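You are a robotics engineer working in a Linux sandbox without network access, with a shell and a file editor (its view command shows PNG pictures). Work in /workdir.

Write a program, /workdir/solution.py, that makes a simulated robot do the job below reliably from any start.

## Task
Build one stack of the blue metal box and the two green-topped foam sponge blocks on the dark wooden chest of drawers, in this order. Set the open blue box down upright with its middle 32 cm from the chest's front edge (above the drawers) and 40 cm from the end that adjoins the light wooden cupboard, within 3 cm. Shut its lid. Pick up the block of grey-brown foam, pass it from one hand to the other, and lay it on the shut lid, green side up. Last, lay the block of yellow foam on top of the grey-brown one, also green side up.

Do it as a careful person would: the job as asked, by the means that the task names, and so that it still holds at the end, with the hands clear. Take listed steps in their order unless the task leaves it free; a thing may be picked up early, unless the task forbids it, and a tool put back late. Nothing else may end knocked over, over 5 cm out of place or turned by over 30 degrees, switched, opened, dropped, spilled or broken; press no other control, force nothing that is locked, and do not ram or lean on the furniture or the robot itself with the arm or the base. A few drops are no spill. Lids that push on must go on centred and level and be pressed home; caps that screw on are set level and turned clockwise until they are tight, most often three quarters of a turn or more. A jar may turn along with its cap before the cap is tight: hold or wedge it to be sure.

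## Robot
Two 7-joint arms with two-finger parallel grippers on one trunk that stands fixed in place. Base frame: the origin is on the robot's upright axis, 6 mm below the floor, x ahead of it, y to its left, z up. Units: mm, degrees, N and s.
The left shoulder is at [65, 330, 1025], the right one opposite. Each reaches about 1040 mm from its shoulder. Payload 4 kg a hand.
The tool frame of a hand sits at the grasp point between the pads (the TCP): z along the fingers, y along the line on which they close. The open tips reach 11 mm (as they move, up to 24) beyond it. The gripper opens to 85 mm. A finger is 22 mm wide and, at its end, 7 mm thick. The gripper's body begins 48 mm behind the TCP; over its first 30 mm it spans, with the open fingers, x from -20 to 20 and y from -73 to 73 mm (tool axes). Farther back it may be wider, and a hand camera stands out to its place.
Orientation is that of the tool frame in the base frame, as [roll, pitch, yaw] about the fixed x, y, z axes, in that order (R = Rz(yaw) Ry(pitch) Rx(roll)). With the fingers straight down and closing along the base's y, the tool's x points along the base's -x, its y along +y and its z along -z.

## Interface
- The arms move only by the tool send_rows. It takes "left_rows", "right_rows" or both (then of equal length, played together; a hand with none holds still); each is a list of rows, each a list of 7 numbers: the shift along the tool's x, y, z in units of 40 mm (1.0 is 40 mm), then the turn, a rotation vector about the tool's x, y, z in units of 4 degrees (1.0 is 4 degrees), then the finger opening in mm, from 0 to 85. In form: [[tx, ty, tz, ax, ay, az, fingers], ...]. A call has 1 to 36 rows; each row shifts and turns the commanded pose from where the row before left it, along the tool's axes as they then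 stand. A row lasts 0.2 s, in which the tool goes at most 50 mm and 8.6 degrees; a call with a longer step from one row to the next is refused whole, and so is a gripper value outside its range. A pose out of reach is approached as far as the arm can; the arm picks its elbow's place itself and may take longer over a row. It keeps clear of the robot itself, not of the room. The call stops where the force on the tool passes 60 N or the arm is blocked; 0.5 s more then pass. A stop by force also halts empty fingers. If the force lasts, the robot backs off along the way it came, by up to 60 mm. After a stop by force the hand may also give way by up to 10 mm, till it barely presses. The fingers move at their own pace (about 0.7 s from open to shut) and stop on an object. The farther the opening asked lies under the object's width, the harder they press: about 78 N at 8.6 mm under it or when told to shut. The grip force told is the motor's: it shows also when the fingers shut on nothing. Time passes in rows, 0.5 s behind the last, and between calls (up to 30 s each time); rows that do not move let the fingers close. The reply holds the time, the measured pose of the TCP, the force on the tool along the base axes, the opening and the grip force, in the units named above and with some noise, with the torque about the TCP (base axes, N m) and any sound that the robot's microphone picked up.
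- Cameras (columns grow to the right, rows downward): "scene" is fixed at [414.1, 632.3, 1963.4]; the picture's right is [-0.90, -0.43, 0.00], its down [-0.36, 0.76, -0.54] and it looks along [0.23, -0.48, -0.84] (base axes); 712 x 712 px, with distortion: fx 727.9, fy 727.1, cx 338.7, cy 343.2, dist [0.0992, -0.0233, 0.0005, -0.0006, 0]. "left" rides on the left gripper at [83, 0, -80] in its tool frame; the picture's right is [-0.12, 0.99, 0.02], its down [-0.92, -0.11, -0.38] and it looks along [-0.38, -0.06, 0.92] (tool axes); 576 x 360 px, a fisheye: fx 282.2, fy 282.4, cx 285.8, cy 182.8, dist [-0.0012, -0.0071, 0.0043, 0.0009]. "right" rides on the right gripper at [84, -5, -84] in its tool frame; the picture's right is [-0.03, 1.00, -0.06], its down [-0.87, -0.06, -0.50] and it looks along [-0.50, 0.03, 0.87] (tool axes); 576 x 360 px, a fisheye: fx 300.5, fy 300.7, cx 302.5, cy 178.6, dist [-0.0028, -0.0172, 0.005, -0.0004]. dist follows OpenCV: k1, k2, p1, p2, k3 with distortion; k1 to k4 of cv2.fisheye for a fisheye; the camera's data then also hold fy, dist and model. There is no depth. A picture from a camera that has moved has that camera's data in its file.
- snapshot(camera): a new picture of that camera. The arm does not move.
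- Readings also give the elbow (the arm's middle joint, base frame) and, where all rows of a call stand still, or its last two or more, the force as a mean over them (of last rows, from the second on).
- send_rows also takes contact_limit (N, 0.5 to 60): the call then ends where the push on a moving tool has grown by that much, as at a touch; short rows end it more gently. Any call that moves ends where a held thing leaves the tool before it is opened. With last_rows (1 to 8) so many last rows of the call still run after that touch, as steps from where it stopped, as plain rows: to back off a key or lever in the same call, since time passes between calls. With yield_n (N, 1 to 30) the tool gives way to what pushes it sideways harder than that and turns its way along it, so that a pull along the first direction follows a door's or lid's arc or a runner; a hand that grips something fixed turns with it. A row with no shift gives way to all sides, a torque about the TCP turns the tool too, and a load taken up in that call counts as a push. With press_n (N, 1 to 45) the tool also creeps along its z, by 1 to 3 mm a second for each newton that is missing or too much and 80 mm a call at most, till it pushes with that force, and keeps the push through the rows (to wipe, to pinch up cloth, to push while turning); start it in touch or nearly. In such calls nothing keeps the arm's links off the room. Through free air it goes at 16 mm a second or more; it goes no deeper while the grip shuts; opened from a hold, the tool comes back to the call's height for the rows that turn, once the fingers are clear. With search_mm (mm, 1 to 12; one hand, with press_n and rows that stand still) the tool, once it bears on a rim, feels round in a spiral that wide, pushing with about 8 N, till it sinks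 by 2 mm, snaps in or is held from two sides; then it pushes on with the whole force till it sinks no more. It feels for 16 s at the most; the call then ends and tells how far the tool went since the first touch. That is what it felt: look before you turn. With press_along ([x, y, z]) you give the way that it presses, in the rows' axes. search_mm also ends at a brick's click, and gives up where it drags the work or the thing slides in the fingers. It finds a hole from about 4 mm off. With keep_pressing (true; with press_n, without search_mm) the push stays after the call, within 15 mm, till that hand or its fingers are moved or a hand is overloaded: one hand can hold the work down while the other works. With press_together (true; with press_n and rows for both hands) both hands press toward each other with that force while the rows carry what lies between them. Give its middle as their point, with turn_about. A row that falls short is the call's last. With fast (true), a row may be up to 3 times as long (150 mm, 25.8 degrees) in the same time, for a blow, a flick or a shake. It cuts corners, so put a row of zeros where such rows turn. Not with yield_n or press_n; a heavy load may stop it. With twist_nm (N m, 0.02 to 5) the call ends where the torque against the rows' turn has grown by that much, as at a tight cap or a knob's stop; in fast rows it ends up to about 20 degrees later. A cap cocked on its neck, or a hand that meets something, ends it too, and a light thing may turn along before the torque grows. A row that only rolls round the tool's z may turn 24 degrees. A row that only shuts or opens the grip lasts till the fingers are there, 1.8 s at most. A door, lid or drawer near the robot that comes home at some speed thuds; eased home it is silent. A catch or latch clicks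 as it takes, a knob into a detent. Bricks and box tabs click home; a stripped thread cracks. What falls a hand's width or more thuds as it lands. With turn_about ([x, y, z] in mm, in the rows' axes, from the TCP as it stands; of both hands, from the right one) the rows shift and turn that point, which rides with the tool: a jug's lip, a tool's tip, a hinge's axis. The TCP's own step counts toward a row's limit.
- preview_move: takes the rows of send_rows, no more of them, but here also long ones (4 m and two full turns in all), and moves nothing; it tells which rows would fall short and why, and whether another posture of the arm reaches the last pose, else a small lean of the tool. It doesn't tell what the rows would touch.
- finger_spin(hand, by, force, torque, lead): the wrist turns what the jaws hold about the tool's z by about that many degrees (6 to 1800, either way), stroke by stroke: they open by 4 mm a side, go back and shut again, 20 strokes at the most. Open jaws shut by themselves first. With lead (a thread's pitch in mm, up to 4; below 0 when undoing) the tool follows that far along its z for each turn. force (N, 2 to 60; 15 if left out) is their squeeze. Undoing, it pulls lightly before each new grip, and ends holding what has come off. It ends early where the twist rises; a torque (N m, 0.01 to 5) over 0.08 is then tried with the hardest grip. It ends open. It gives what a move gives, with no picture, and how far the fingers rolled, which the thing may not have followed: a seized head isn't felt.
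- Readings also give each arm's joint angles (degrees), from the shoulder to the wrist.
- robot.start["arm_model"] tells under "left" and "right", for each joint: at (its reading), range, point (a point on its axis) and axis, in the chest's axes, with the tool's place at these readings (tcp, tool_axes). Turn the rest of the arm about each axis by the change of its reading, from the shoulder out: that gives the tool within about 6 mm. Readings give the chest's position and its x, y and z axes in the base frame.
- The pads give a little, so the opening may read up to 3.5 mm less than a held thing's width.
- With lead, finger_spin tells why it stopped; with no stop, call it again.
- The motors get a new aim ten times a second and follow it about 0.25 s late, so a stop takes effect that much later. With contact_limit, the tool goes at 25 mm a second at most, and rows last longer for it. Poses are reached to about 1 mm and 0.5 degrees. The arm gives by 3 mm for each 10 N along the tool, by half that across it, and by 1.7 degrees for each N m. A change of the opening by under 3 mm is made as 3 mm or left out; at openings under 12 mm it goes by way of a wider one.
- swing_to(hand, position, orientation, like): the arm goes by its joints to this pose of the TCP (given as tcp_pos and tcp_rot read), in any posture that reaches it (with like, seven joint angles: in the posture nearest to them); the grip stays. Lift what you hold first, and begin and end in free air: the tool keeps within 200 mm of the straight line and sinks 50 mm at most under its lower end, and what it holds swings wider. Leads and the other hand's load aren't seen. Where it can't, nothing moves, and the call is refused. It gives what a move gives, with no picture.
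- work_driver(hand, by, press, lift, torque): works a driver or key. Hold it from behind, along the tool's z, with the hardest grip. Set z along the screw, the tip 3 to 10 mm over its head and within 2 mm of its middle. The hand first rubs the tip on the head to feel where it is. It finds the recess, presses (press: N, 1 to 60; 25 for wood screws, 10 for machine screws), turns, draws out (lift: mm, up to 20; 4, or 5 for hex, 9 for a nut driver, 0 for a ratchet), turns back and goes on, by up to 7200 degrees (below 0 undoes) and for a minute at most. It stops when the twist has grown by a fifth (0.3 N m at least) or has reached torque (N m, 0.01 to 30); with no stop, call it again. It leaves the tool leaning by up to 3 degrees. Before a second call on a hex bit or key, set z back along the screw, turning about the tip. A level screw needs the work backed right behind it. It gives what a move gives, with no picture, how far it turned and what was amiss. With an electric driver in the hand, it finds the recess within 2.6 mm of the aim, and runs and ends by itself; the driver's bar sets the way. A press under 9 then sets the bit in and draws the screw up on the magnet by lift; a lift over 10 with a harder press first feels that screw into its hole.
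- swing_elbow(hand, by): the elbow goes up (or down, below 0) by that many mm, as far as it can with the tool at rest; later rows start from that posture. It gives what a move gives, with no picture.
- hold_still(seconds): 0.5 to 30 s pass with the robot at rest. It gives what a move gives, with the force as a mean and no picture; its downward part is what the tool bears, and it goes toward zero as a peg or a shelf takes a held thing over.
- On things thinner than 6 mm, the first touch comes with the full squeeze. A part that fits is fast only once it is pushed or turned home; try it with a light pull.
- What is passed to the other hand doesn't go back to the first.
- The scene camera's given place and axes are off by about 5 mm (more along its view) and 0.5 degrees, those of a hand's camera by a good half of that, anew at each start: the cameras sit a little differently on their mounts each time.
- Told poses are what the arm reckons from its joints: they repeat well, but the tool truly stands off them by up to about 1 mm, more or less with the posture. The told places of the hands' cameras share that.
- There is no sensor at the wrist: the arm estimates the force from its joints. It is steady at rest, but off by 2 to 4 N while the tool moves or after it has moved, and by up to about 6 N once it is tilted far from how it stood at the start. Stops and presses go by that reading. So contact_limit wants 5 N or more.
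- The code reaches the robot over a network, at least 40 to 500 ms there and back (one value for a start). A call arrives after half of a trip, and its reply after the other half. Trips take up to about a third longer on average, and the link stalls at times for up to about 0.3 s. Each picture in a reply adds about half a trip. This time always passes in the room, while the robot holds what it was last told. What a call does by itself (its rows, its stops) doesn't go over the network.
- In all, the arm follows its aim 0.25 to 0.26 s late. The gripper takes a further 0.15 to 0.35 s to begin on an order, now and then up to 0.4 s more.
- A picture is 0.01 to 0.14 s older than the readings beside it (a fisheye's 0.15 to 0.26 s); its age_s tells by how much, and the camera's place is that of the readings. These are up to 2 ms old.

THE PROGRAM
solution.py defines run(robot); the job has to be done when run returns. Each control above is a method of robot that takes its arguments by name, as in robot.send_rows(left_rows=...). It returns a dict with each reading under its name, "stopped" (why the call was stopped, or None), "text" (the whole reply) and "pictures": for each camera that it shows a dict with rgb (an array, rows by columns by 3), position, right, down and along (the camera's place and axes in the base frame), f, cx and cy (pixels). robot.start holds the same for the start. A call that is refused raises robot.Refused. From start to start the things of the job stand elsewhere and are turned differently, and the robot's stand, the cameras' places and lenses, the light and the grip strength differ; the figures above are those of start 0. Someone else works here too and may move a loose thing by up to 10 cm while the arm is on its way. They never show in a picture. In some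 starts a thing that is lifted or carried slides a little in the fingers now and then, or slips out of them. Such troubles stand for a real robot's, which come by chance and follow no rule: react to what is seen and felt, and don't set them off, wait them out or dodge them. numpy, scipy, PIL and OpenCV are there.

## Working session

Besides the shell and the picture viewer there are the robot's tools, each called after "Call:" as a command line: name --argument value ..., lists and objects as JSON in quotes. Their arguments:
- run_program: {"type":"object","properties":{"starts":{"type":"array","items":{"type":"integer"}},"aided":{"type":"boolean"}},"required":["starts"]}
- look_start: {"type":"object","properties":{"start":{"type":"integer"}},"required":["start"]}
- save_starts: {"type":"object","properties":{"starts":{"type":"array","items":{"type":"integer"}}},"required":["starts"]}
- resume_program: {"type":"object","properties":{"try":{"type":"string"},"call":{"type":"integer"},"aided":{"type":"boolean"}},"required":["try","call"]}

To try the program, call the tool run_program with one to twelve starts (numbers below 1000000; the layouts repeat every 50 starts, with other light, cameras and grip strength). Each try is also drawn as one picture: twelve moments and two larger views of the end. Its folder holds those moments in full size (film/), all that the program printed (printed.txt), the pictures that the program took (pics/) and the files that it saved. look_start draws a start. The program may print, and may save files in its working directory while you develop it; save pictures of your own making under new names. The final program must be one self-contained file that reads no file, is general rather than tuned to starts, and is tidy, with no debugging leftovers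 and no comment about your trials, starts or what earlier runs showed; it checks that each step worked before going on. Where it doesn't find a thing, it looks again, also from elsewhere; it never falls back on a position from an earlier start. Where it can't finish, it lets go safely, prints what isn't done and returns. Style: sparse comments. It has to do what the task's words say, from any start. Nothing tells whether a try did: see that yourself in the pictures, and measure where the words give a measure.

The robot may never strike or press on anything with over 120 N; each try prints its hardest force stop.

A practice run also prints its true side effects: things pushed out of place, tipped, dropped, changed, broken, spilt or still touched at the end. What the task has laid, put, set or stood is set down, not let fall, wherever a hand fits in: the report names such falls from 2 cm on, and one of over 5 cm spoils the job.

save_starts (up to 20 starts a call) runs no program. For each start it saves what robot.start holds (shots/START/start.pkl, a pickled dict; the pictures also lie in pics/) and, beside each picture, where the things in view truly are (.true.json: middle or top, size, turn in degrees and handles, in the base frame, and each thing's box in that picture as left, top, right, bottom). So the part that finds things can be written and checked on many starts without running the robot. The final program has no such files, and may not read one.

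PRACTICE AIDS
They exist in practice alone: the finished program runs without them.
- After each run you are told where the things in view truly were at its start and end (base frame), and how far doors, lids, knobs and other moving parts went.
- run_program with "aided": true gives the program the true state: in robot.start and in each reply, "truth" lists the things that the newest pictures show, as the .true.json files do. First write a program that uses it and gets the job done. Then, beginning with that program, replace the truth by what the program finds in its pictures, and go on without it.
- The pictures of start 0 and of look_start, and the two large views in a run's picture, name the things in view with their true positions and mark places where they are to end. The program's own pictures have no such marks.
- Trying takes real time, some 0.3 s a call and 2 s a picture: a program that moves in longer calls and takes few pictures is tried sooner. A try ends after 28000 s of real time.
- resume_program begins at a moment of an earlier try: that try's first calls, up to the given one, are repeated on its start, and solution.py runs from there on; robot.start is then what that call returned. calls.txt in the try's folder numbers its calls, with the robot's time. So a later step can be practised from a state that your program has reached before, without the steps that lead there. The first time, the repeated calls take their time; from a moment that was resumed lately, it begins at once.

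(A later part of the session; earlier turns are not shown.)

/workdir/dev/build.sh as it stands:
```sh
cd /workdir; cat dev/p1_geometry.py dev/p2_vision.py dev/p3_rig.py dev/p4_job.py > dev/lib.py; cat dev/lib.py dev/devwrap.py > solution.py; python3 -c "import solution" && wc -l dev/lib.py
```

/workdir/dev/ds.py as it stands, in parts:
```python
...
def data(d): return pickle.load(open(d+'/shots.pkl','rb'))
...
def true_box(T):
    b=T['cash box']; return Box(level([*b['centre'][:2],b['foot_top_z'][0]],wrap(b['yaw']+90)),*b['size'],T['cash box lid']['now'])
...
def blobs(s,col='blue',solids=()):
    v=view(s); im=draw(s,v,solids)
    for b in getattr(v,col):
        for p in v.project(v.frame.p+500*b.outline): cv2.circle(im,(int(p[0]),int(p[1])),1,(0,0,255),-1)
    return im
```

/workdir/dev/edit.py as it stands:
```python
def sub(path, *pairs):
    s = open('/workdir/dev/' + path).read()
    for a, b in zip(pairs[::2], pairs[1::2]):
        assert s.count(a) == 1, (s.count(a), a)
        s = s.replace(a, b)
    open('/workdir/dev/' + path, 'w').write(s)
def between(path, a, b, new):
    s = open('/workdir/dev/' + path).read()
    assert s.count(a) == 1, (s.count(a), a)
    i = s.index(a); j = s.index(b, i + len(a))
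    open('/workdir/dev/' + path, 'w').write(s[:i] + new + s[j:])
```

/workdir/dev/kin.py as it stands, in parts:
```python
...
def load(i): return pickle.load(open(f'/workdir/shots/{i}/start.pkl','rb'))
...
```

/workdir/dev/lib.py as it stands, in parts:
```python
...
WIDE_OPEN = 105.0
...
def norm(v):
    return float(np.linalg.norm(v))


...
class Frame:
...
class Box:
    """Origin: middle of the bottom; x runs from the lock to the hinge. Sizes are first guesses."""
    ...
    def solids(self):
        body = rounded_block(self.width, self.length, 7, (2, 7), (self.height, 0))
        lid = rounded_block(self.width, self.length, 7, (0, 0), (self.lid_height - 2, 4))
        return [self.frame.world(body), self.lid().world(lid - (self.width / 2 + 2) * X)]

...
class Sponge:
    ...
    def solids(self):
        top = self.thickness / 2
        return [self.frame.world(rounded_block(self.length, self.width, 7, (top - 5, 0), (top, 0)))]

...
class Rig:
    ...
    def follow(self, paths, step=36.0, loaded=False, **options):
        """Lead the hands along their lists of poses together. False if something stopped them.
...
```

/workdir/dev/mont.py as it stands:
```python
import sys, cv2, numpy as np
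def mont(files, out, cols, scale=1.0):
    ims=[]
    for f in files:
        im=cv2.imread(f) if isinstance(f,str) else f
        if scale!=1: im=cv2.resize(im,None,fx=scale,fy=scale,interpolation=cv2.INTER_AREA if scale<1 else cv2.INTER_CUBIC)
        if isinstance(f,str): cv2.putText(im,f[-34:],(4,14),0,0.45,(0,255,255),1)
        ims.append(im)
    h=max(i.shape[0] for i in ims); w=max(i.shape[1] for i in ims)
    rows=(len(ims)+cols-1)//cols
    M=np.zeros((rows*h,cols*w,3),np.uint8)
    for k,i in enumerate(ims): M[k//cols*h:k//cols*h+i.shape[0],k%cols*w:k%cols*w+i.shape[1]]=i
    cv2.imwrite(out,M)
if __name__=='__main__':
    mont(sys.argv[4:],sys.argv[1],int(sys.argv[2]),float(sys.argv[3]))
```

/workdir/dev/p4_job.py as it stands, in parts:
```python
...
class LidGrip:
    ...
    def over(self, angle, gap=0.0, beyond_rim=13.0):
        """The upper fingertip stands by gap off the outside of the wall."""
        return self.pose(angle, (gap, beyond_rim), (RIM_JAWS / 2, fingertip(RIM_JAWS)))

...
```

Call:
run_program --starts '[70,71,77,82,83,84]' --aided true

```text
start 70: the program ran to its end; ended at 336 s after 155 calls; force stops 0; side effects: none; picture: runs/020_start70/film.png
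truly, at the start (base frame, mm): cash box middle [766.0, 166.0, 874.0], turned -89.0 degrees; packing chest top top [775.0, -171.0, 849.0], turned -89.0 degrees; cash box lid middle [892.0, 169.0, 980.0], turned to 105.0 degrees (shut 0.0, open 105.0); grimy old sponge middle [638.0, -416.0, 865.0]; sponge middle [546.0, 22.0, 865.0]
truly, at the end (base frame, mm): cash box middle [843.0, -98.0, 874.0], turned -88.0 degrees; packing chest top top [775.0, -171.0, 849.0], turned -89.0 degrees; cash box lid middle [840.0, -98.0, 923.0], turned to -0.0 degrees (shut 0.0, open 105.0); grimy old sponge middle [824.0, -99.0, 950.0]; sponge middle [820.0, -103.0, 982.0]; desk fan vanes middle [822.0, -465.0, 1122.0], turned to 0.0 degrees (shut 0.0, open 180.0)
truly, parts that move: cash box lid turns from 0 (shut) to 105 (open) degrees: 105 at the start, -0 to 105 on the way, -0 at the end; cash box lock turns from 0 (shut) to 90 (open) degrees: -0 at the start, -0 to -0 on the way, -0 at the end; desk fan vanes turns from 0 (shut) to 180 (open) degrees: 0 at the start, 0 to 0 on the way, 0 at the end; desk fan speed dial turns from 0 (shut) to 120 (open) degrees: 0 at the start, 0 to 0 on the way, 0 at the end; top right packing chest drawer slides from 0 (shut) to 405 (open) mm: 0 at the start, 0 to 0 on the way, 0 at the end; top left packing chest drawer slides from 0 (shut) to 405 (open) mm: 0 at the start, 0 to 0 on the way, 0 at the end; second left packing chest drawer slides from 0 (shut) to 405 (open) mm: 0 at the start, 0 to 0 on the way, 0 at the end; second right packing chest drawer slides from 0 (shut) to 405 (open) mm: 0 at the start, 0 to 0 on the way, 0 at the end
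== fault press
== fault dropgrey1
Setback: the right hand didn't get the sponge there
Done: the stack stands at its place.

start 71: the program ran to its end; ended at 269 s after 136 calls; force stops 0; side effects: old sponge was dropped, not set down; picture: runs/020_start71/film.png
truly, at the start (base frame, mm): cash box middle [867.0, 75.0, 869.0], turned -88.0 degrees; packing chest top top [813.0, -236.0, 842.0], turned -94.0 degrees; cash box lid middle [995.0, 78.0, 975.0], turned to 105.0 degrees (shut 0.0, open 105.0); grimy old sponge middle [601.0, -269.0, 858.0]; sponge middle [631.0, 130.0, 858.0]
truly, at the end (base frame, mm): cash box middle [881.0, -164.0, 869.0], turned -92.0 degrees; packing chest top top [813.0, -236.0, 842.0], turned -94.0 degrees; cash box lid middle [879.0, -164.0, 919.0], turned to -0.0 degrees (shut 0.0, open 105.0); grimy old sponge middle [738.0, -117.0, 874.0]; sponge middle [631.0, 130.0, 858.0]
truly, parts that move: cash box lid turns from 0 (shut) to 105 (open) degrees: 105 at the start, -0 to 105 on the way, -0 at the end; cash box lock turns from 0 (shut) to 90 (open) degrees: 0 at the start, 0 to 0 on the way, -0 at the end; desk fan vanes turns from 0 (shut) to 180 (open) degrees: 0 at the start, 0 to 0 on the way, 0 at the end; desk fan speed dial turns from 0 (shut) to 120 (open) degrees: 0 at the start, 0 to 0 on the way, 0 at the end; top left packing chest drawer slides from 0 (shut) to 407 (open) mm: 0 at the start, 0 to 0 on the way, 0 at the end; top right packing chest drawer slides from 0 (shut) to 407 (open) mm: 0 at the start, 0 to 0 on the way, 0 at the end; second left packing chest drawer slides from 0 (shut) to 407 (open) mm: 0 at the start, 0 to 0 on the way, 0 at the end; second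 right packing chest drawer slides from 0 (shut) to 407 (open) mm: 0 at the start, 0 to 0 on the way, 0 at the end
== fault dropgrey2
Setback: the left hand didn't get the sponge there
Setback: no hand gets at the grey sponge
Setback: no hand gets at the grey sponge
Setback: no hand gets at the grey sponge
Setback: no hand gets at the grey sponge
Setback: no hand gets at the grey sponge
Setback: no hand gets at the grey sponge
Setback: no hand gets at the grey sponge
Setback: no hand gets at the grey sponge
Setback: no hand gets at the grey sponge
Not done: the grey-brown sponge isn't passed over and laid on the lid; the yellow sponge isn't laid on the grey-brown one.

start 77: the program ran to its end; ended at 457 s after 231 calls; force stops 0; side effects: none; picture: runs/020_start77/film.png
truly, at the start (base frame, mm): cash box middle [803.0, 69.0, 888.0], turned -96.0 degrees; packing chest top top [789.0, -250.0, 861.0], turned -95.0 degrees; cash box lid middle [932.0, 55.0, 996.0], turned to 105.0 degrees (shut 0.0, open 105.0); grimy old sponge middle [646.0, -132.0, 878.0]; sponge middle [588.0, 59.0, 878.0]
truly, at the end (base frame, mm): cash box middle [857.0, -181.0, 888.0], turned -94.0 degrees; packing chest top top [789.0, -250.0, 861.0], turned -95.0 degrees; cash box lid middle [855.0, -181.0, 937.0], turned to -0.0 degrees (shut 0.0, open 105.0); grimy old sponge middle [843.0, -185.0, 966.0]; sponge middle [839.0, -181.0, 998.0]
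truly, parts that move: cash box lid turns from 0 (shut) to 105 (open) degrees: 105 at the start, -0 to 105 on the way, -0 at the end; cash box lock turns from 0 (shut) to 90 (open) degrees: 0 at the start, 0 to 0 on the way, -0 at the end; desk fan vanes turns from 0 (shut) to 180 (open) degrees: 0 at the start, 0 to 0 on the way, 0 at the end; desk fan speed dial turns from 0 (shut) to 120 (open) degrees: 0 at the start, 0 to 0 on the way, 0 at the end; top left packing chest drawer slides from 0 (shut) to 413 (open) mm: 0 at the start, 0 to 0 on the way, 0 at the end; top right packing chest drawer slides from 0 (shut) to 413 (open) mm: 0 at the start, 0 to 0 on the way, 0 at the end; second left packing chest drawer slides from 0 (shut) to 413 (open) mm: -0 at the start, -0 to -0 on the way, -0 at the end; second right packing chest drawer slides from 0 (shut) to 413 (open) mm: 0 at the start, 0 to 0 on the way, 0 at the end
== fault belief box
Setback: the box isn't where it was
Setback: the lid isn't felt
Setback: the lid isn't felt
Setback: the lid isn't felt
== fault belief grey
Setback: the grey sponge isn't where it was
== fault belief yellow
Setback: the yellow sponge isn't where it was
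Done: the stack stands at its place.

start 82: the program ran to its end; ended at 303 s after 148 calls; force stops 0; side effects: none; picture: runs/020_start82/film.png
truly, at the start (base frame, mm): cash box middle [806.0, 210.0, 909.0], turned -78.0 degrees; packing chest top top [834.0, -100.0, 882.0], turned -83.0 degrees; cash box lid middle [935.0, 237.0, 1019.0], turned to 105.0 degrees (shut 0.0, open 105.0); grimy old sponge middle [655.0, -402.0, 898.0]; sponge middle [605.0, 106.0, 898.0]
truly, at the end (base frame, mm): cash box middle [883.0, -2.0, 910.0], turned -83.0 degrees; packing chest top top [834.0, -100.0, 882.0], turned -83.0 degrees; cash box lid middle [880.0, -2.0, 961.0], turned to -0.0 degrees (shut 0.0, open 105.0); grimy old sponge middle [853.0, -7.0, 989.0]; sponge middle [847.0, -4.0, 1021.0]
truly, parts that move: cash box lid turns from 0 (shut) to 105 (open) degrees: 105 at the start, -0 to 105 on the way, -0 at the end; cash box lock turns from 0 (shut) to 90 (open) degrees: -0 at the start, -0 to -0 on the way, -0 at the end; desk fan vanes turns from 0 (shut) to 180 (open) degrees: 0 at the start, 0 to 0 on the way, 0 at the end; desk fan speed dial turns from 0 (shut) to 120 (open) degrees: 0 at the start, 0 to 0 on the way, 0 at the end; top left packing chest drawer slides from 0 (shut) to 421 (open) mm: 0 at the start, 0 to 0 on the way, 0 at the end; top right packing chest drawer slides from 0 (shut) to 421 (open) mm: 0 at the start, 0 to 0 on the way, 0 at the end; second left packing chest drawer slides from 0 (shut) to 421 (open) mm: 0 at the start, 0 to 0 on the way, 0 at the end; second right packing chest drawer slides from 0 (shut) to 421 (open) mm: 0 at the start, 0 to 0 on the way, 0 at the end
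== fault late box
Setback: a move was stopped in row 3 (left hand): the force on the tool changed by as much as was asked; the commanded pose now lies on the row's line, as far along as the tool got
== fault late grey
== fault late yellow
Setback: the yellow sponge isn't where it was
Done: the stack stands at its place.

start 83: the program ran to its end; ended at 371 s after 227 calls; force stops 0; side effects: old sponge tipped; old sponge was dropped, not set down; picture: runs/020_start83/film.png
truly, at the start (base frame, mm): cash box middle [774.0, 122.0, 873.0], turned -94.0 degrees; packing chest top top [758.0, -180.0, 846.0], turned -93.0 degrees; cash box lid middle [903.0, 112.0, 980.0], turned to 105.0 degrees (shut 0.0, open 105.0); grimy old sponge middle [595.0, -148.0, 862.0]; sponge middle [590.0, 176.0, 862.0]
truly, at the end (base frame, mm): cash box middle [831.0, -108.0, 873.0], turned -93.0 degrees; packing chest top top [758.0, -180.0, 846.0], turned -93.0 degrees; cash box lid middle [829.0, -107.0, 922.0], turned to -0.0 degrees (shut 0.0, open 105.0); grimy old sponge middle [625.0, -5.0, 862.0]; sponge middle [590.0, 176.0, 862.0]; desk fan vanes middle [783.0, -479.0, 1114.0], turned to -0.0 degrees (shut 0.0, open 180.0); small brass cash box key middle [729.0, -101.0, 879.0], turned -3.0 degrees; cash box lock middle [752.0, -100.0, 878.0], turned to -0.0 degrees (shut 0.0, open 90.0); desk fan speed dial middle [758.0, -465.0, 894.0], turned to 0.0 degrees (shut 0.0, open 120.0); desk fan middle [820.0, -499.0, 1048.0], turned -118.0 degrees
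truly, parts that move: cash box lid turns from 0 (shut) to 105 (open) degrees: 105 at the start, -0 to 105 on the way, -0 at the end; desk fan vanes turns from 0 (shut) to 180 (open) degrees: -0 at the start, -0 to -0 on the way, -0 at the end; cash box lock turns from 0 (shut) to 90 (open) degrees: -0 at the start, -0 to -0 on the way, -0 at the end; desk fan speed dial turns from 0 (shut) to 120 (open) degrees: 0 at the start, 0 to 0 on the way, 0 at the end; top left packing chest drawer slides from 0 (shut) to 405 (open) mm: 0 at the start, 0 to 0 on the way, 0 at the end; top right packing chest drawer slides from 0 (shut) to 405 (open) mm: 0 at the start, 0 to 0 on the way, 0 at the end; second left packing chest drawer slides from 0 (shut) to 405 (open) mm: 0 at the start, 0 to 0 on the way, 0 at the end; second right packing chest drawer slides from 0 (shut) to 405 (open) mm: 0 at the start, 0 to 0 on the way, 0 at the end
== fault dropbox
Setback: the box slipped
== fault dropgrey3
Setback: the left hand didn't get the sponge there
Setback: the two sponges aren't found
Setback: the two sponges aren't found
Setback: the two sponges aren't found
Setback: the two sponges aren't found
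Setback: the two sponges aren't found
Setback: the two sponges aren't found
Setback: the two sponges aren't found
Setback: the two sponges aren't found
Setback: the two sponges aren't found
Not done: the grey-brown sponge isn't passed over and laid on the lid; the yellow sponge isn't laid on the grey-brown one.

start 84: the program ran to its end; ended at 513 s after 226 calls; force stops 0; side effects: sponge tipped; sponge was dropped, not set down; picture: runs/020_start84/film.png
truly, at the start (base frame, mm): cash box middle [761.0, 111.0, 888.0], turned -99.0 degrees; packing chest top top [763.0, -206.0, 861.0], turned -95.0 degrees; cash box lid middle [891.0, 89.0, 997.0], turned to 105.0 degrees (shut 0.0, open 105.0); grimy old sponge middle [606.0, -106.0, 877.0]; sponge middle [600.0, 231.0, 877.0]
truly, at the end (base frame, mm): cash box middle [814.0, -106.0, 888.0], turned -99.0 degrees; packing chest top top [763.0, -206.0, 861.0], turned -95.0 degrees; cash box lid middle [811.0, -106.0, 939.0], turned to -0.0 degrees (shut 0.0, open 105.0); grimy old sponge middle [794.0, -106.0, 966.0]; sponge middle [629.0, -18.0, 877.0]; desk fan vanes middle [784.0, -514.0, 1122.0], turned to 0.0 degrees (shut 0.0, open 180.0); small brass cash box key middle [711.0, -90.0, 894.0], turned -9.0 degrees; cash box lock middle [734.0, -90.0, 893.0], turned to -0.0 degrees (shut 0.0, open 90.0); desk fan speed dial middle [759.0, -500.0, 907.0], turned to 0.0 degrees (shut 0.0, open 120.0); lint roller middle [700.0, 468.0, 888.0], turned -5.0 degrees; desk fan middle [819.0, -535.0, 1057.0], turned -120.0 degrees
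truly, parts that move: cash box lid turns from 0 (shut) to 105 (open) degrees: 105 at the start, -0 to 105 on the way, -0 at the end; cash box lock turns from 0 (shut) to 90 (open) degrees: -0 at the start, -0 to -0 on the way, -0 at the end; desk fan vanes turns from 0 (shut) to 180 (open) degrees: 0 at the start, 0 to 0 on the way, 0 at the end; desk fan speed dial turns from 0 (shut) to 120 (open) degrees: 0 at the start, 0 to 0 on the way, 0 at the end; top right packing chest drawer slides from 0 (shut) to 413 (open) mm: 0 at the start, 0 to 0 on the way, 0 at the end; second right packing chest drawer slides from 0 (shut) to 413 (open) mm: 0 at the start, 0 to 0 on the way, 0 at the end; top left packing chest drawer slides from 0 (shut) to 413 (open) mm: 0 at the start, 0 to 0 on the way, 0 at the end; second left packing chest drawer slides from 0 (shut) to 413 (open) mm: 0 at the start, 0 to 0 on the way, 0 at the end
== fault slide
== fault dropyellow2
Setback: the left hand didn't get the sponge there
Setback: the two sponges aren't found
Setback: the two sponges aren't found
Setback: the two sponges aren't found
Setback: the two sponges aren't found
Setback: the two sponges aren't found
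Setback: the two sponges aren't found
Setback: the two sponges aren't found
Setback: the two sponges aren't found
Not done: the grey-brown sponge isn't passed over and laid on the lid; the yellow sponge isn't laid on the grey-brown one.
```

```bash
cd /workdir; grep -n "lower_lid\|survey\|fitbox\|Setback\|==" runs/020_start77/log.txt | cut -c1-330 | sed -n 1,75p
```

```text
1:[1] swing withdraw<survey t11  | l [ 439.   249.2 1240.1] F[-1 -1  4] w85.1 g0.1 q[ 38 -26   0 120  55  42 -65]
2:[2] swing withdraw<survey t23  | r [ 432.5 -250.6 1240.8] F[4 0 0] w85.1 g0.1 q[ 36 -26  -1 118  48  44 -59]
3:[3] send_ fingers<survey t24  | l [ 439.1  249.  1239.9] F[-1  1  2] w85.1 g0.1 q[ 38 -26   0 120  55  42 -65] | r [ 432.6 -250.6 1240.8] F[4 0 0] w85.1 g0.0 q[ 36 -26  -1 118  48  44 -59]
4:   pic (5, 'left', 'survey<_spy_survey')
5:   pic (6, 'right', 'survey<_spy_survey')
6:fitbox 0.84 [-31.6   8.7   5.3] 105
7:fitbox 0.84 [-34.1   2.5   5.5] 105
8:fitbox 0.82 [-73.8   8.7   5.1] 105
9:fitbox 0.82 [-76.4   2.4   5.2] 105
10:fitbox 0.84 [-50.3   8.3   5.1] 105
11:fitbox 0.84 [-52.5   2.5   5.6] 105
12:fitbox 0.83 [-41.9 -15.4   7.6] 105
13:fitbox 0.83 [-44.9 -21.9   8. ] 105
14:fitbox 0.82 [-73.8   8.7   5. ] 105
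15:fitbox 0.82 [-76.3   2.6   5. ] 105
16:fitbox 0.84 [-54.7  -5.6   6.5] 105
17:fitbox 0.84 [-56.9 -11.4   5.9] 105
18:fitbox 0.84 [-39.1  32.8   5.2] 105
19:fitbox 0.84 [-41.1  26.7   5.5] 105
20:fitbox 0.84 [-66.6  18.7   0.8] 101
21:fitbox 0.09 [-101.6  -58.3  112.4] -9
22:fitbox 0.84 [-53.   23.4   4.7] 105
23:fitbox 0.84 [-56.2  16.4   4.6] 105
35:fitbox 0.84 [2.1 2.4 0.1] 105
38:survey: box err 255.6 angle 105.0 left 4 | goal [ 3.8 -2.1  0.8] box [-5.1  1.2  0.8] true off [-73.9 239. ] lid 105.0 g [1 2 0] y [3 5 0]
39:== fault belief box
46:fitbox 0.90 [-22.1  49.5  -0.1] 105
47:Setback: the box isn't where it was
49:[29] swing withdraw<survey t67  | r [ 443.3 -306.9 1242.4] F[4 1 1] w44.1 g0.1 q[ 13 -28   1 119  21  31 -23]
50:[30] swing withdraw<survey t70  | l [ 449.6  192.4 1242.4] F[-2  1  1] w44.8 g0.0 q[ 48 -18  -1 116  61  50 -77]
51:[31] send_ fingers<survey t72  | l [ 450.3  192.5 1242.3] F[-2  1  1] w84.7 g0.0 q[ 48 -18  -1 116  61  50 -77] | r [ 443.6 -306.6 1242.2] F[4 0 1] w85.1 g0.0 q[ 13 -28   1 119  21  31 -23]
52:   pic (33, 'left', 'survey<_spy_survey')
53:   pic (34, 'right', 'survey<_spy_survey')
54:fitbox 0.83 [-30.5  48.2   0.1] 105
57:survey: box err 254.0 angle 105.0 left 4 | goal [ 3.8 -2.1  0.8] box [-5.6 -0.6  0.8] true off [-73.9 239. ] lid 105.0 g [-1  3  0] y [1 2 0]
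64:fitbox 0.93 [7.9 1.6 0.1] 105
74:[52] swing withdraw<survey t114  | l [ 450.1  192.9 1241.6] F[0 1 1] w44.1 g0.0 q[ 48 -18  -1 116  61  50 -77]
75:[53] swing withdraw<survey t116  | r [ 442.9 -306.5 1242.2] F[3 1 0] w44.1 g0.0 q[ 12 -28   0 119  20  30 -23]
76:[54] send_ fingers<survey t118  | l [ 450.4  192.4 1241.5] F[0 0 1] w85.1 g0.1 q[ 48 -18  -1 116  61  50 -77] | r [ 443.  -306.5 1242.3] F[3 1 0] w84.7 g0.2 q[ 12 -28   0 119  20  30 -23]
77:   pic (56, 'left', 'survey<_spy_survey')
78:   pic (57, 'right', 'survey<_spy_survey')
79:fitbox 0.00 [0. 0. 0.] 105
80:fitbox 0.83 [-38.4   0.1   0.1] 105
81:fitbox 0.82 [-44.7  -9.3   0.1] 105
82:fitbox 0.42 [-77.1   9.8   0. ] -8
83:fitbox 0.00 [0. 0. 0.] 0
84:fitbox 0.83 [-56.3   1.9   0.1] 105
85:fitbox 0.83 [-62.5  -7.8   0.1] 105
86:fitbox 0.83 [-45.9 -19.2   0.1] 105
87:fitbox 0.82 [-52.2 -28.9   0.1] 105
88:fitbox 0.82 [-80.4   4.4   0.1] 105
89:fitbox 0.82 [-87.   -5.1   0.1] 105
90:fitbox 0.83 [-60.4  -9.1   0.1] 105
91:fitbox 0.83 [-66.7 -18.8   0.1] 105
92:fitbox 0.83 [-45.5  28.7   0.1] 105
93:fitbox 0.83 [-51.9  19.    0.1] 105
94:fitbox 0.82 [-80.4   4.4   0.1] 105
95:fitbox 0.79 [-84.2   3.5   0. ] 99
96:fitbox 0.83 [-60.4  18.2   0.1] 105
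97:fitbox 0.83 [-66.6   8.5   0.1] 105
100:survey: box err 11.6 angle 105.0 left 3 | goal [ 3.8 -2.1  0.8] box [-8.3 -4.3  0.9] true off [ 2.6 -4.3] lid 105.0 g [-1  4  0] y [1 3 0]
101:[58] send_ fingers<lower_lid t123  | r [ 443.  -306.5 1242.3] F[3 1 0] w28.3 g0.2 q[ 12 -28   0 119  20  30 -23]
102:[59] swing approach<lower_lid t128  | r [ 614.3 -226.8 1151.1] F[ 4 -1  2] w28.3 g0.0 q[ 22   6  -4 123 -58 -35 -46]
106:fitbox 0.76 [ 3.9 -0.9  0.5] 102
107:[65] send_ _f_follow<lower_lid t133  | r [ 935.3 -249.1 1088.5] F[2 0 1] w28.3 g0.1 q[ 17  47  14  69 -58  -9 -46]
108:[66] send_ _f_follow<lower_lid t135  | r [ 959.8 -251.4 1084. ] F[3 1 0] w28.3 g0.0 q[ 19  51  22  62 -65  -4 -44]
109:[67] send_ _f_follow<lower_lid t138  | r [ 955.  -251.4 1057.5] F[4 0 1] w28.3 g0.0 q[ 14  51  10  65 -55 -11 -47]
110:[68] send_ _f_follow<lower_lid t142  | r [ 879.7 -246.5 1099.1] F[ 4 -2 -7] w28.9 g0.1 q[ 14  39   5  81 -50 -17 -49]
111:Setback: the lid isn't felt
113:[70] swing withdraw<survey t150  | r [ 443.5 -306.5 1241.8] F[3 0 1] w28.3 g0.1 q[ 12 -28   0 119  20  31 -24]
114:[71] send_ fingers<survey t153  | l [ 450.5  192.1 1241.4] F[-3 -2  1] w85.1 g0.1 q[ 48 -18  -1 116  61  50 -77] | r [ 443.6 -306.4 1242. ] F[3 0 1] w85.1 g0.0 q[ 12 -28   0 119  21  31 -24]
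115:   pic (73, 'left', 'survey<_spy_survey')
116:   pic (74, 'right', 'survey<_spy_survey')
117:fitbox 0.84 [-67.3 -11.9   0.1] 105
120:survey: box err 72.3 angle 105.0 left 4 | goal [ 3.8 -2.1  0.8] box [-4.3  1.6  0.9] true off [-60.8 -24.9] lid 105.0 g [-1  3  1] y [1 2 0]
```

View /workdir/runs/020_start83/film.png

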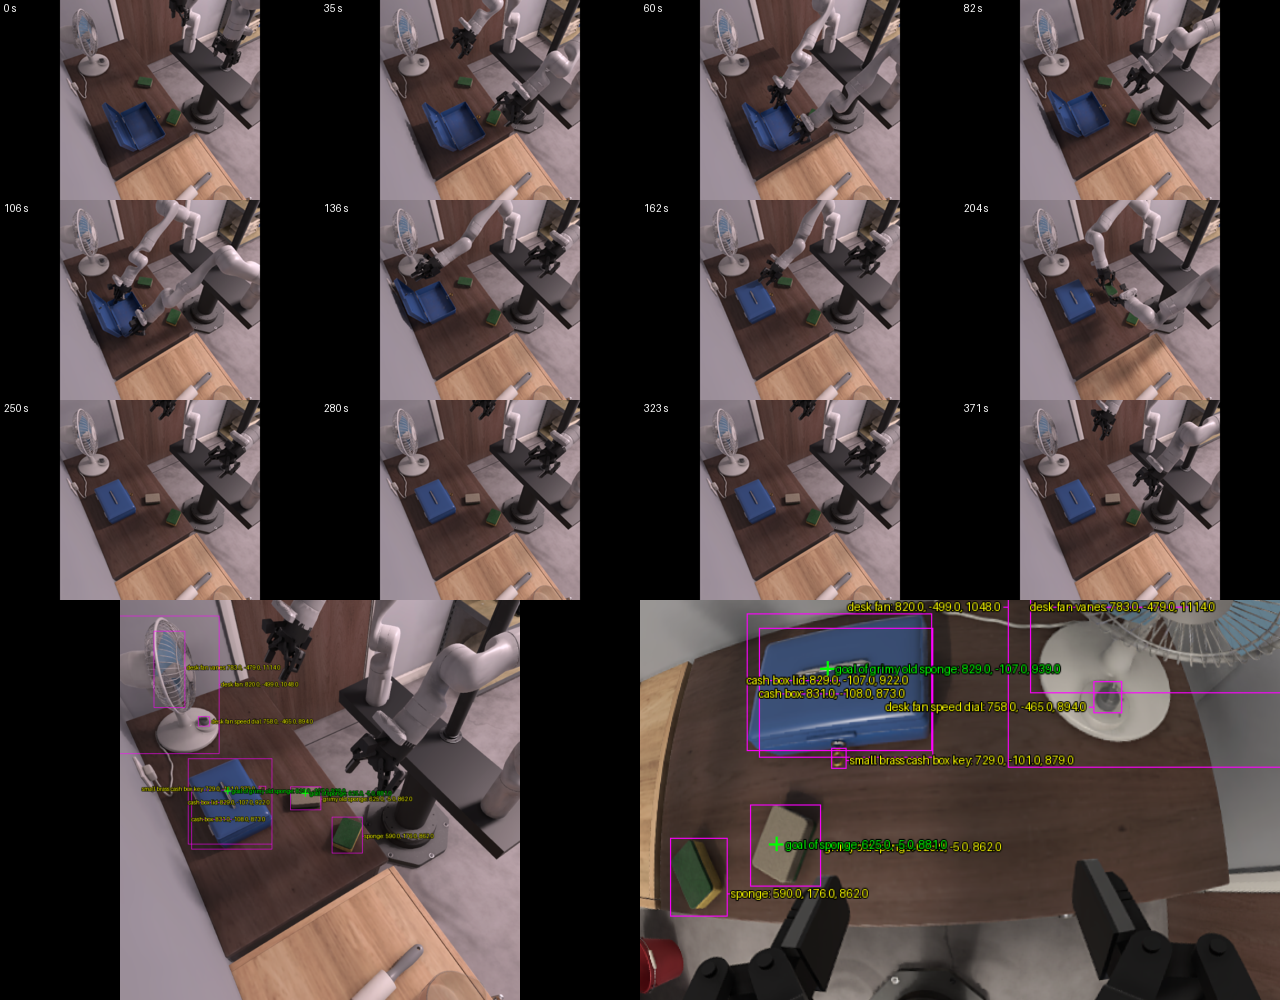

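```bash
cd /workdir && cat dev/ds.py && grep -n "Setback\|lower_lid t" runs/020_start77/log.txt | cut -c1-150 | sed -n 9,40p; grep -B1 -A1 -n "^fitbox" runs/020_start77/log.txt | grep -A1 "box_again" | grep fitbox; cat > /tmp/mv.py <<'EOF'
import pickle, glob, numpy as np
for d in sorted(glob.glob('/workdir/runs/01[4-9]_start*')):
    try: D = pickle.load(open(d + '/shots.pkl', 'rb'))
    except Exception as e: continue
    t0 = {t['name']: t for t in D['start'].get('truth', [])}
    out = []
    for name in ('cash box', 'grimy old sponge', 'sponge'):
        if name not in t0: continue
        for s in D['shots']:
            if name in s['truth']:
                dd = np.linalg.norm(np.array(s['truth'][name]['centre']) - t0[name]['centre'])
                if dd > 4: out.append(f"{name[:4]}@{s['tag'][0]}:{dd:.0f}"); break
    print(d[-12:], *out, end=' | ')
EOF
python3 /tmp/mv.py
```

```text
import sys,os,time,glob,pickle; sys.path.insert(0,'/workdir/dev')
from lib import *
from mont import mont
np.set_printoptions(precision=1,suppress=True,linewidth=200)
def runs(pat):
    return sorted(glob.glob(f'/workdir/runs/{pat}'),key=lambda d:(d.split('/')[-1][:3],int(d.split('start')[-1])))
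def data(d): return pickle.load(open(d+'/shots.pkl','rb'))
def view(s): return View(s['pic'],s['hidden'],s['tag'][1]!='scene')
def true_box(T):
    b=T['cash box']; return Box(level([*b['centre'][:2],b['foot_top_z'][0]],wrap(b['yaw']+90)),*b['size'],T['cash box lid']['now'])
def true_chest(T):
    c=T['packing chest top']; f=level(c['top'],c['yaw']+90); return Chest(f@Frame([-c['size'][1]/2-6,c['size'][0]/2+6,0]))
def true_sponge(T,n):
    c=np.array(T[n]['corners']); e=max([c[1]-c[0],c[2]-c[1]],key=lambda v:np.hypot(*v[:2])); w=min([c[1]-c[0],c[2]-c[1]],key=lambda v:np.hypot(*v[:2]))
    return Sponge(level(T[n]['centre'],bearing(e)),np.hypot(*e[:2]),np.hypot(*w[:2]))
def draw(s,v,solids=(),lines=(),mask=True,scale=1):
    im=np.ascontiguousarray(np.asarray(s['pic']['rgb'])[...,::-1]).astype(np.uint8)
    if mask: im[v.usable==0]=(im[v.usable==0]*0.6+[0,0,70]).astype(np.uint8)
    if scale!=1: im=cv2.resize(im,None,fx=scale,fy=scale,interpolation=cv2.INTER_CUBIC)
    P=lambda x: ((v.project(x)+0.5)*scale-0.5)
    for so in solids:
        sg=Sighting(v,[Blob(np.array([v.frame.z]),v.frame.z,0)],so.mean(0)); h=so[cv2.convexHull(sg.flatten(so).astype(np.float32),returnPoints=False)[:,0]]
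        pts=np.vstack([np.linspace(a,b,8) for a,b in zip(h,np.roll(h,-1,0))])
        cv2.polylines(im,[(P(pts)*16).astype(np.int32)],True,(0,255,255),1,cv2.LINE_AA,4)
    for a,b in lines: cv2.polylines(im,[(P(np.linspace(a,b,30))*16).astype(np.int32)],False,(0,255,0),1,cv2.LINE_AA,4)
    return im
def blobs(s,col='blue',solids=()):
    v=view(s); im=draw(s,v,solids)
    for b in getattr(v,col):
        for p in v.project(v.frame.p+500*b.outline): cv2.circle(im,(int(p[0]),int(p[1])),1,(0,0,255),-1)
    return im
146:[98] send_ fingers<lower_lid t203  | r [ 443.4 -306.6 1242.4] F[3 0 1] w27.9 g0.2 q[ 12 -28   1 119  21  31 -24]
147:[99] swing approach<lower_lid t207  | r [ 614.2 -231.7 1150.9] F[3 0 0] w27.9 g0.1 q[ 17   5  -2 126 -38 -28 -63]
152:[105] send_ _f_follow<lower_lid t212  | r [ 931.7 -251.4 1088.6] F[2 1 1] w27.6 g0.2 q[  8  45   2  71 -26  -9 -69]
153:[106] send_ _f_follow<lower_lid t214  | r [ 957.4 -255.7 1085.8] F[4 0 1] w27.6 g0.2 q[  9  49   5  64 -28  -5 -69]
154:[107] send_ _f_follow<lower_lid t217  | r [ 951.5 -253.8 1058.3] F[3 0 0] w27.6 g0.1 q[  6  50   0  68 -24 -10 -69]
155:[108] send_ _f_follow<lower_lid t220  | r [ 875.5 -248.2 1101. ] F[4 1 0] w27.6 g0.0 q[  7  38  -2  84 -25 -15 -68]
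156:Setback: the lid isn't felt
166:[115] send_ fingers<lower_lid t233  | r [ 443.3 -306.4 1241.8] F[3 0 0] w28.3 g0.0 q[ 12 -28   0 119  20  30 -24]
167:[116] swing approach<lower_lid t237  | r [ 613.5 -233.3 1151.4] F[4 0 2] w28.3 g0.0 q[ 18   3   6 127  -9 -24 -86]
172:[122] send_ _f_follow<lower_lid t242  | r [ 930.7 -254.8 1091.3] F[3 1 2] w28.3 g0.0 q[   1   45   -4   71   14   -8 -103]
173:[123] send_ _f_follow<lower_lid t244  | r [ 955.6 -255.8 1086.5] F[3 1 1] w28.3 g0.0 q[   0   49   -6   64   14   -5 -102]
174:[124] send_ _f_follow<lower_lid t248  | r [ 951.7 -255.6 1060.1] F[4 1 1] w28.3 g0.0 q[   1   50   -5   67   13   -9 -102]
175:[125] send_ _f_follow<lower_lid t250  | r [ 873.1 -251.2 1101.6] F[ 3 -1  2] w28.3 g0.0 q[   4   37    0   84   11  -14 -104]
176:Setback: the lid isn't felt
186:[132] send_ fingers<lower_lid t263  | r [ 443.6 -306.2 1242.2] F[3 0 1] w28.3 g0.0 q[ 12 -28   0 119  21  30 -24]
187:[133] swing approach<lower_lid t267  | r [ 614.4 -236.3 1151.6] F[4 1 2] w28.3 g0.0 q[-56  14 -71 125  -9 -24 -75]
192:[139] send_ _f_follow<lower_lid t273  | r [ 935.4 -257.1 1092.1] F[5 1 2] w28.3 g0.0 q[-15  50 -32  68 -17  -6 -53]
193:[140] send_ _f_follow<lower_lid t274  | r [ 959.3 -258.1 1087. ] F[4 1 1] w28.3 g0.1 q[-13  53 -30  62 -18  -2 -53]
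194:[141] send_ _f_follow<lower_lid t277 STOP stopped in row 12 (right hand): the force on the tool changed by as much as was asked; the commanded pos
195:[142] send_ _f_follow<lower_lid t281  | r [ 903.1 -252.1 1081.6] F[ 4  0 10] w29.3 g4.0 q[ -7  44 -20  76 -26  -8 -56]
196:[143] send_ _f_follow<lower_lid t284  | r [ 843.1 -245.3 1070.4] F[1 0 5] w28.9 g0.8 q[  7  35  -1  86 -37  -5 -58]
197:[144] send_ _f_follow<lower_lid t285  | r [ 844.1 -244.8 1074.6] F[ 4  0 -2] w38.0 g0.5 q[  8  35   2  85 -38  -3 -58]
198:[145] send_ _f_follow<lower_lid t288  | r [ 822.2 -241.  1044.9] F[ 3  0 -1] w38.0 g1.4 q[ 28  37  30  85 -42   9 -67]
199:[146] send_ _f_follow<lower_lid t292  | r [ 785.2 -237.8  968.6] F[ 3  0 -2] w65.9 g1.4 q[ 27  38  22  96 -41  -6 -68]
200:[147] send_ _f_follow<lower_lid t296  heard: click | r [ 751.  -235.6  962.6] F[4 1 1] w65.9 g0.0 q[ 24  35  15 103 -38 -13 -69]
201:[148] send_ _f_follow<lower_lid t297  | r [ 723.2 -233.1  960.6] F[4 1 0] w65.9 g0.1 q[ 27  33  16 108 -39 -16 -69]
217:Setback: the grey sponge isn't where it was
287:Setback: the yellow sponge isn't where it was
46:fitbox 0.90 [-22.1  49.5  -0.1] 105
64:fitbox 0.93 [7.9 1.6 0.1] 105
106:fitbox 0.76 [ 3.9 -0.9  0.5] 102
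127:fitbox 0.93 [ 7.5 -2.6  0.1] 105
151:fitbox 0.77 [ 5.6 -1.5  0.6] 101
171:fitbox 0.70 [1.7 0.1 0.6] 100
191:fitbox 0.71 [2.5 0.6 0.7] 101
/014_start10 cash@41:239 grim@78:72 spon@110:290 | /014_start18 cash@41:265 grim@94:105 spon@126:432 | s/014_start3 cash@41:246 grim@78:143 spon@110:440 | s/014_start4 cash@41:211 grim@78:129 spon@110:200 | /015_start15 cash@41:231 grim@79:320 spon@114:252 | /015_start18 cash@41:262 grim@79:105 spon@114:430 | /015_start23 cash@41:254 grim@79:128 spon@114:406 | /015_start25 cash@41:251 grim@79:339 spon@114:362 | /015_start31 cash@41:229 grim@79:280 spon@114:326 | s/015_start6 cash@41:233 grim@79:259 spon@114:384 | /017_start50 cash@41:212 grim@79:48 spon@110:351 | /017_start51 cash@41:253 grim@83:101 spon@116:264 | /017_start52 cash@41:254 grim@79:309 spon@117:318 | /017_start55 cash@41:213 grim@79:219 spon@110:263 | /017_start57 cash@42:233 grim@80:115 spon@111:383 | /017_start58 cash@41:240 grim@79:421 spon@122:394 | /017_start59 cash@41:225 grim@79:262 spon@117:339 | /017_start61 cash@41:227 grim@79:78 spon@110:283 | /017_start62 cash@41:247 grim@79:47 spon@110:336 | /017_start63 cash@41:213 grim@79:339 spon@110:439 | /017_start64 cash@41:222 grim@91:307 spon@122:271 | /017_start66 cash@41:245 grim@79:223 spon@110:411 | /018_start59 cash@41:225 grim@79:263 spon@110:438 | /018_start67 cash@41:260 grim@79:79 spon@110:267 | /018_start69 cash@41:262 grim@79:305 spon@110:421 | /018_start70 cash@116:273 grim@154:307 spon@185:343 | /018_start71 cash@41:243 | /018_start72 cash@41:220 grim@80:413 spon@111:316 | /018_start74 cash@41:233 grim@79:66 spon@110:343 | /018_start76 cash@41:252 grim@79:190 spon@110:286 | /018_start77 cash@41:253 grim@91:77 spon@122:375 | /018_start78 cash@41:232 grim@79:230 spon@110:306 | /018_start79 cash@41:226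 grim@79:65 spon@110:310 | /018_start80 cash@41:226 grim@79:46 spon@110:283 | 019_start100 cash@41:213 grim@80:110 spon@111:367 | 019_start103 cash@41:243 grim@80:150 spon@111:444 | 019_start106 cash@41:230 grim@80:259 spon@111:391 | 019_start110 cash@41:238 grim@80:73 spon@111:289 | /019_start70 cash@41:275 grim@80:309 spon@111:342 | /019_start71 cash@41:246 grim@80:177 spon@111:419 | /019_start77 cash@41:256 grim@80:77 spon@111:375 | /019_start82 cash@41:226 grim@80:359 spon@111:323 | /019_start83 cash@41:235 grim@80:108 spon@111:393 | /019_start84 cash@41:253 grim@80:60 spon@111:453 | 
```

```bash
cd /workdir && cat dev/t9.py; cat dev/mont.py; cat > /tmp/v.py <<'EOF'
import sys; sys.path.insert(0,'/workdir/dev')
from ds import *
D=data('/workdir/runs/020_start77')
ims=[]
for s in D['shots']:
    if s['tag'][0] in (56,57,63,64):
        ims.append(blobs(s,'blue',true_box(s['truth']).solids()))
cv2.imwrite('/workdir/view/a.png',np.vstack([np.hstack(ims[:2]),np.hstack(ims[2:])]))
EOF
python3 /tmp/v.py
```

```text
from ds import *
import re
rows=[]
for d in runs('014*')+runs('015*')+runs('017*')+runs('018*'):
    D=data(d); Sh=D['shots']; k=[i for i,s in enumerate(Sh) if s['tag'][2].startswith('box_again<lower')][0]
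    M=[s for s in Sh if 'measure_chest' in s['tag'][2]][-2:]; tb0=true_box(M[-1]['truth'])
    model,_=fit_box([view(s) for s in M],Box(tb0.frame),size_spread=0.03)
    tb=true_box(Sh[k-1]['truth']); model=replace(model,frame=tb.frame,angle=105.)
    sv=[view(s) for s in Sh[k-3:k] if 'survey' in s['tag'][2] and s['tag'][1]!='scene']; h=Sh[k]['tag'][1]
    b1,s1=fit_box(sv,model); own=view(Sh[k]); idle=sv[h=='left']
    b2,s2=fit_box([own],b1); b3,s3=fit_box([own,idle],b1)
    rim=lambda b:tb.frame.local(b.lid().world([-b.width-2,62*SIDE[h],0]))
    rows.append([model.length/tb.length*100-100,s1,s2,s3,*[(rim(b)-rim(tb))[0] for b in (b1,b2,b3)],*[(rim(b)-rim(tb))[2] for b in (b1,b2,b3)],norm(b2.frame.p-b1.frame.p),norm(b3.frame.p-b1.frame.p),b2.frame.angle_to(b1.frame),b3.frame.angle_to(b1.frame),b1.angle,b2.angle,b3.angle])
rows=np.array(rows); np.set_printoptions(precision=2)
print('size | score x3 | rim x x3 | rim z x3| shift x2 | turn x2 | angle x3')
print('min',rows.min(0)); print('mean',rows.mean(0)); print('max',rows.max(0)); print('sd',rows.std(0))
import sys, cv2, numpy as np
def mont(files, out, cols, scale=1.0):
    ims=[]
    for f in files:
        im=cv2.imread(f) if isinstance(f,str) else f
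        if scale!=1: im=cv2.resize(im,None,fx=scale,fy=scale,interpolation=cv2.INTER_AREA if scale<1 else cv2.INTER_CUBIC)
        if isinstance(f,str): cv2.putText(im,f[-34:],(4,14),0,0.45,(0,255,255),1)
        ims.append(im)
    h=max(i.shape[0] for i in ims); w=max(i.shape[1] for i in ims)
    rows=(len(ims)+cols-1)//cols
    M=np.zeros((rows*h,cols*w,3),np.uint8)
    for k,i in enumerate(ims): M[k//cols*h:k//cols*h+i.shape[0],k%cols*w:k%cols*w+i.shape[1]]=i
    cv2.imwrite(out,M)
if __name__=='__main__':
    mont(sys.argv[4:],sys.argv[1],int(sys.argv[2]),float(sys.argv[3]))
```

View /workdir/view/a.png

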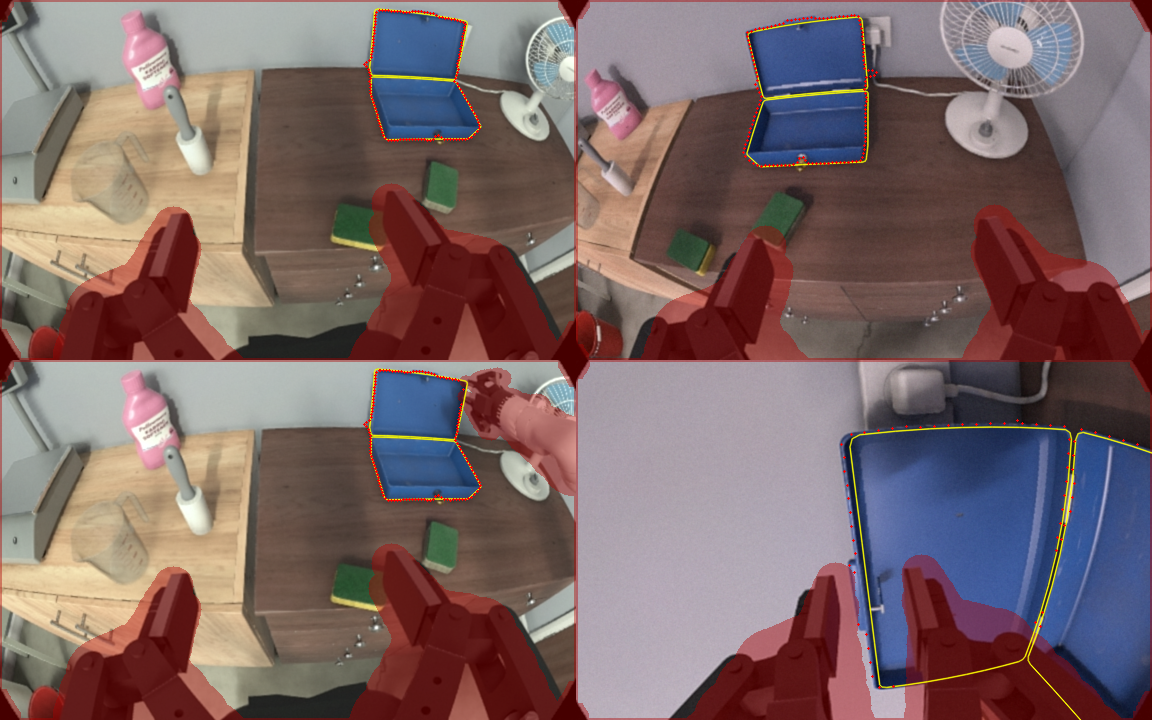

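```bash
cd /workdir/dev && sed -i "s/+runs('018\*'):/+runs('018*')+runs('019*')+runs('020_start77'):/; s/startswith('box_again<lower')\]\[0\]/startswith('box_again<') and s['truth']['cash box']['centre'][1]<Sh[0]['truth']['cash box']['centre'][1]-150 and s['pose'][s['tag'][1]][0][2]<1200][0]/" t9.py && python3 - <<'EOF'
s=open('t9.py').read()
s=s.replace("tb=true_box(Sh[k-1]['truth'])","tb=true_box(Sh[k]['truth'])").replace("Sh[k-3:k] if 'survey' in s['tag'][2] and s['tag'][1]!='scene']","Sh[k-4:k] if 'survey' in s['tag'][2] and s['tag'][1]!='scene'][-2:]")
open('t9.py','w').write(s)
EOF
python3 t9.py; python3 -c "
from edit import *
sub('p2_vision.py','''        return Box(frame, *size, WIDE_OPEN - abs(WIDE_OPEN - guess.angle - d[7]))''','''        # Past upright, the lid's own weight holds it at its stop.
        angle = guess.angle + d[7]
        return Box(frame, *size, angle if angle < 90 else WIDE_OPEN)''')
sub('p4_job.py','''            rig.follow({hand: [grip.over(angle, 11), grip.over(angle, 11, -70)]}, step=10)''','''            rig.follow({hand: [rig.aim[hand] @ Frame([0, 0, -80])]}, step=10)''')
"; sh build.sh; cd dev; python3 t9.py
```

```text
size | score x3 | rim x x3 | rim z x3| shift x2 | turn x2 | angle x3
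min [ -0.86   0.77   0.57   0.62 -13.32 -17.85  -7.04  -3.29  -2.26  -1.14   1.21   0.61   0.01   0.07 105.    99.26 103.4 ]
mean [ -0.02   0.84   0.81   0.83  -4.53  -3.76  -1.72  -0.7    0.63   0.3    6.09   5.08   0.77   0.54 105.   104.14 104.93]
max [  1.09   0.9    0.9    0.9    3.65   3.54   3.46   3.34   4.43   2.78  25.17  12.94   2.33   1.22 105.   105.   105.  ]
sd [0.51 0.03 0.07 0.05 3.72 4.69 2.26 1.57 1.65 1.03 3.98 2.4  0.58 0.31 0.   1.39 0.28]
1289 dev/lib.py
size | score x3 | rim x x3 | rim z x3| shift x2 | turn x2 | angle x3
min [ -0.95   0.79   0.58   0.66 -10.3   -8.08  -5.65  -2.85  -1.95  -2.37   2.21   0.41   0.05   0.03 105.   105.   105.  ]
mean [  0.02   0.84   0.82   0.83  -3.46  -1.26  -0.99  -0.51   0.31   0.18   6.46   4.51   0.83   0.53 105.   105.   105.  ]
max [  1.31   0.92   0.91   0.9    4.68  15.21   3.27   3.34   2.68   2.42  20.16   9.19   2.49   1.07 105.   105.   105.  ]
sd [0.53 0.03 0.06 0.05 3.67 4.35 2.07 1.62 1.33 1.16 3.53 2.13 0.62 0.3  0.   0.   0.  ]bash: cd: dev: No such file or directory
```

```bash
cd /workdir/dev && python3 -c "
from edit import *
sub('p4_job.py','beyond_rim=13.0','beyond_rim=14.0')
"; sh build.sh
```

```text
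1289 dev/lib.py
```

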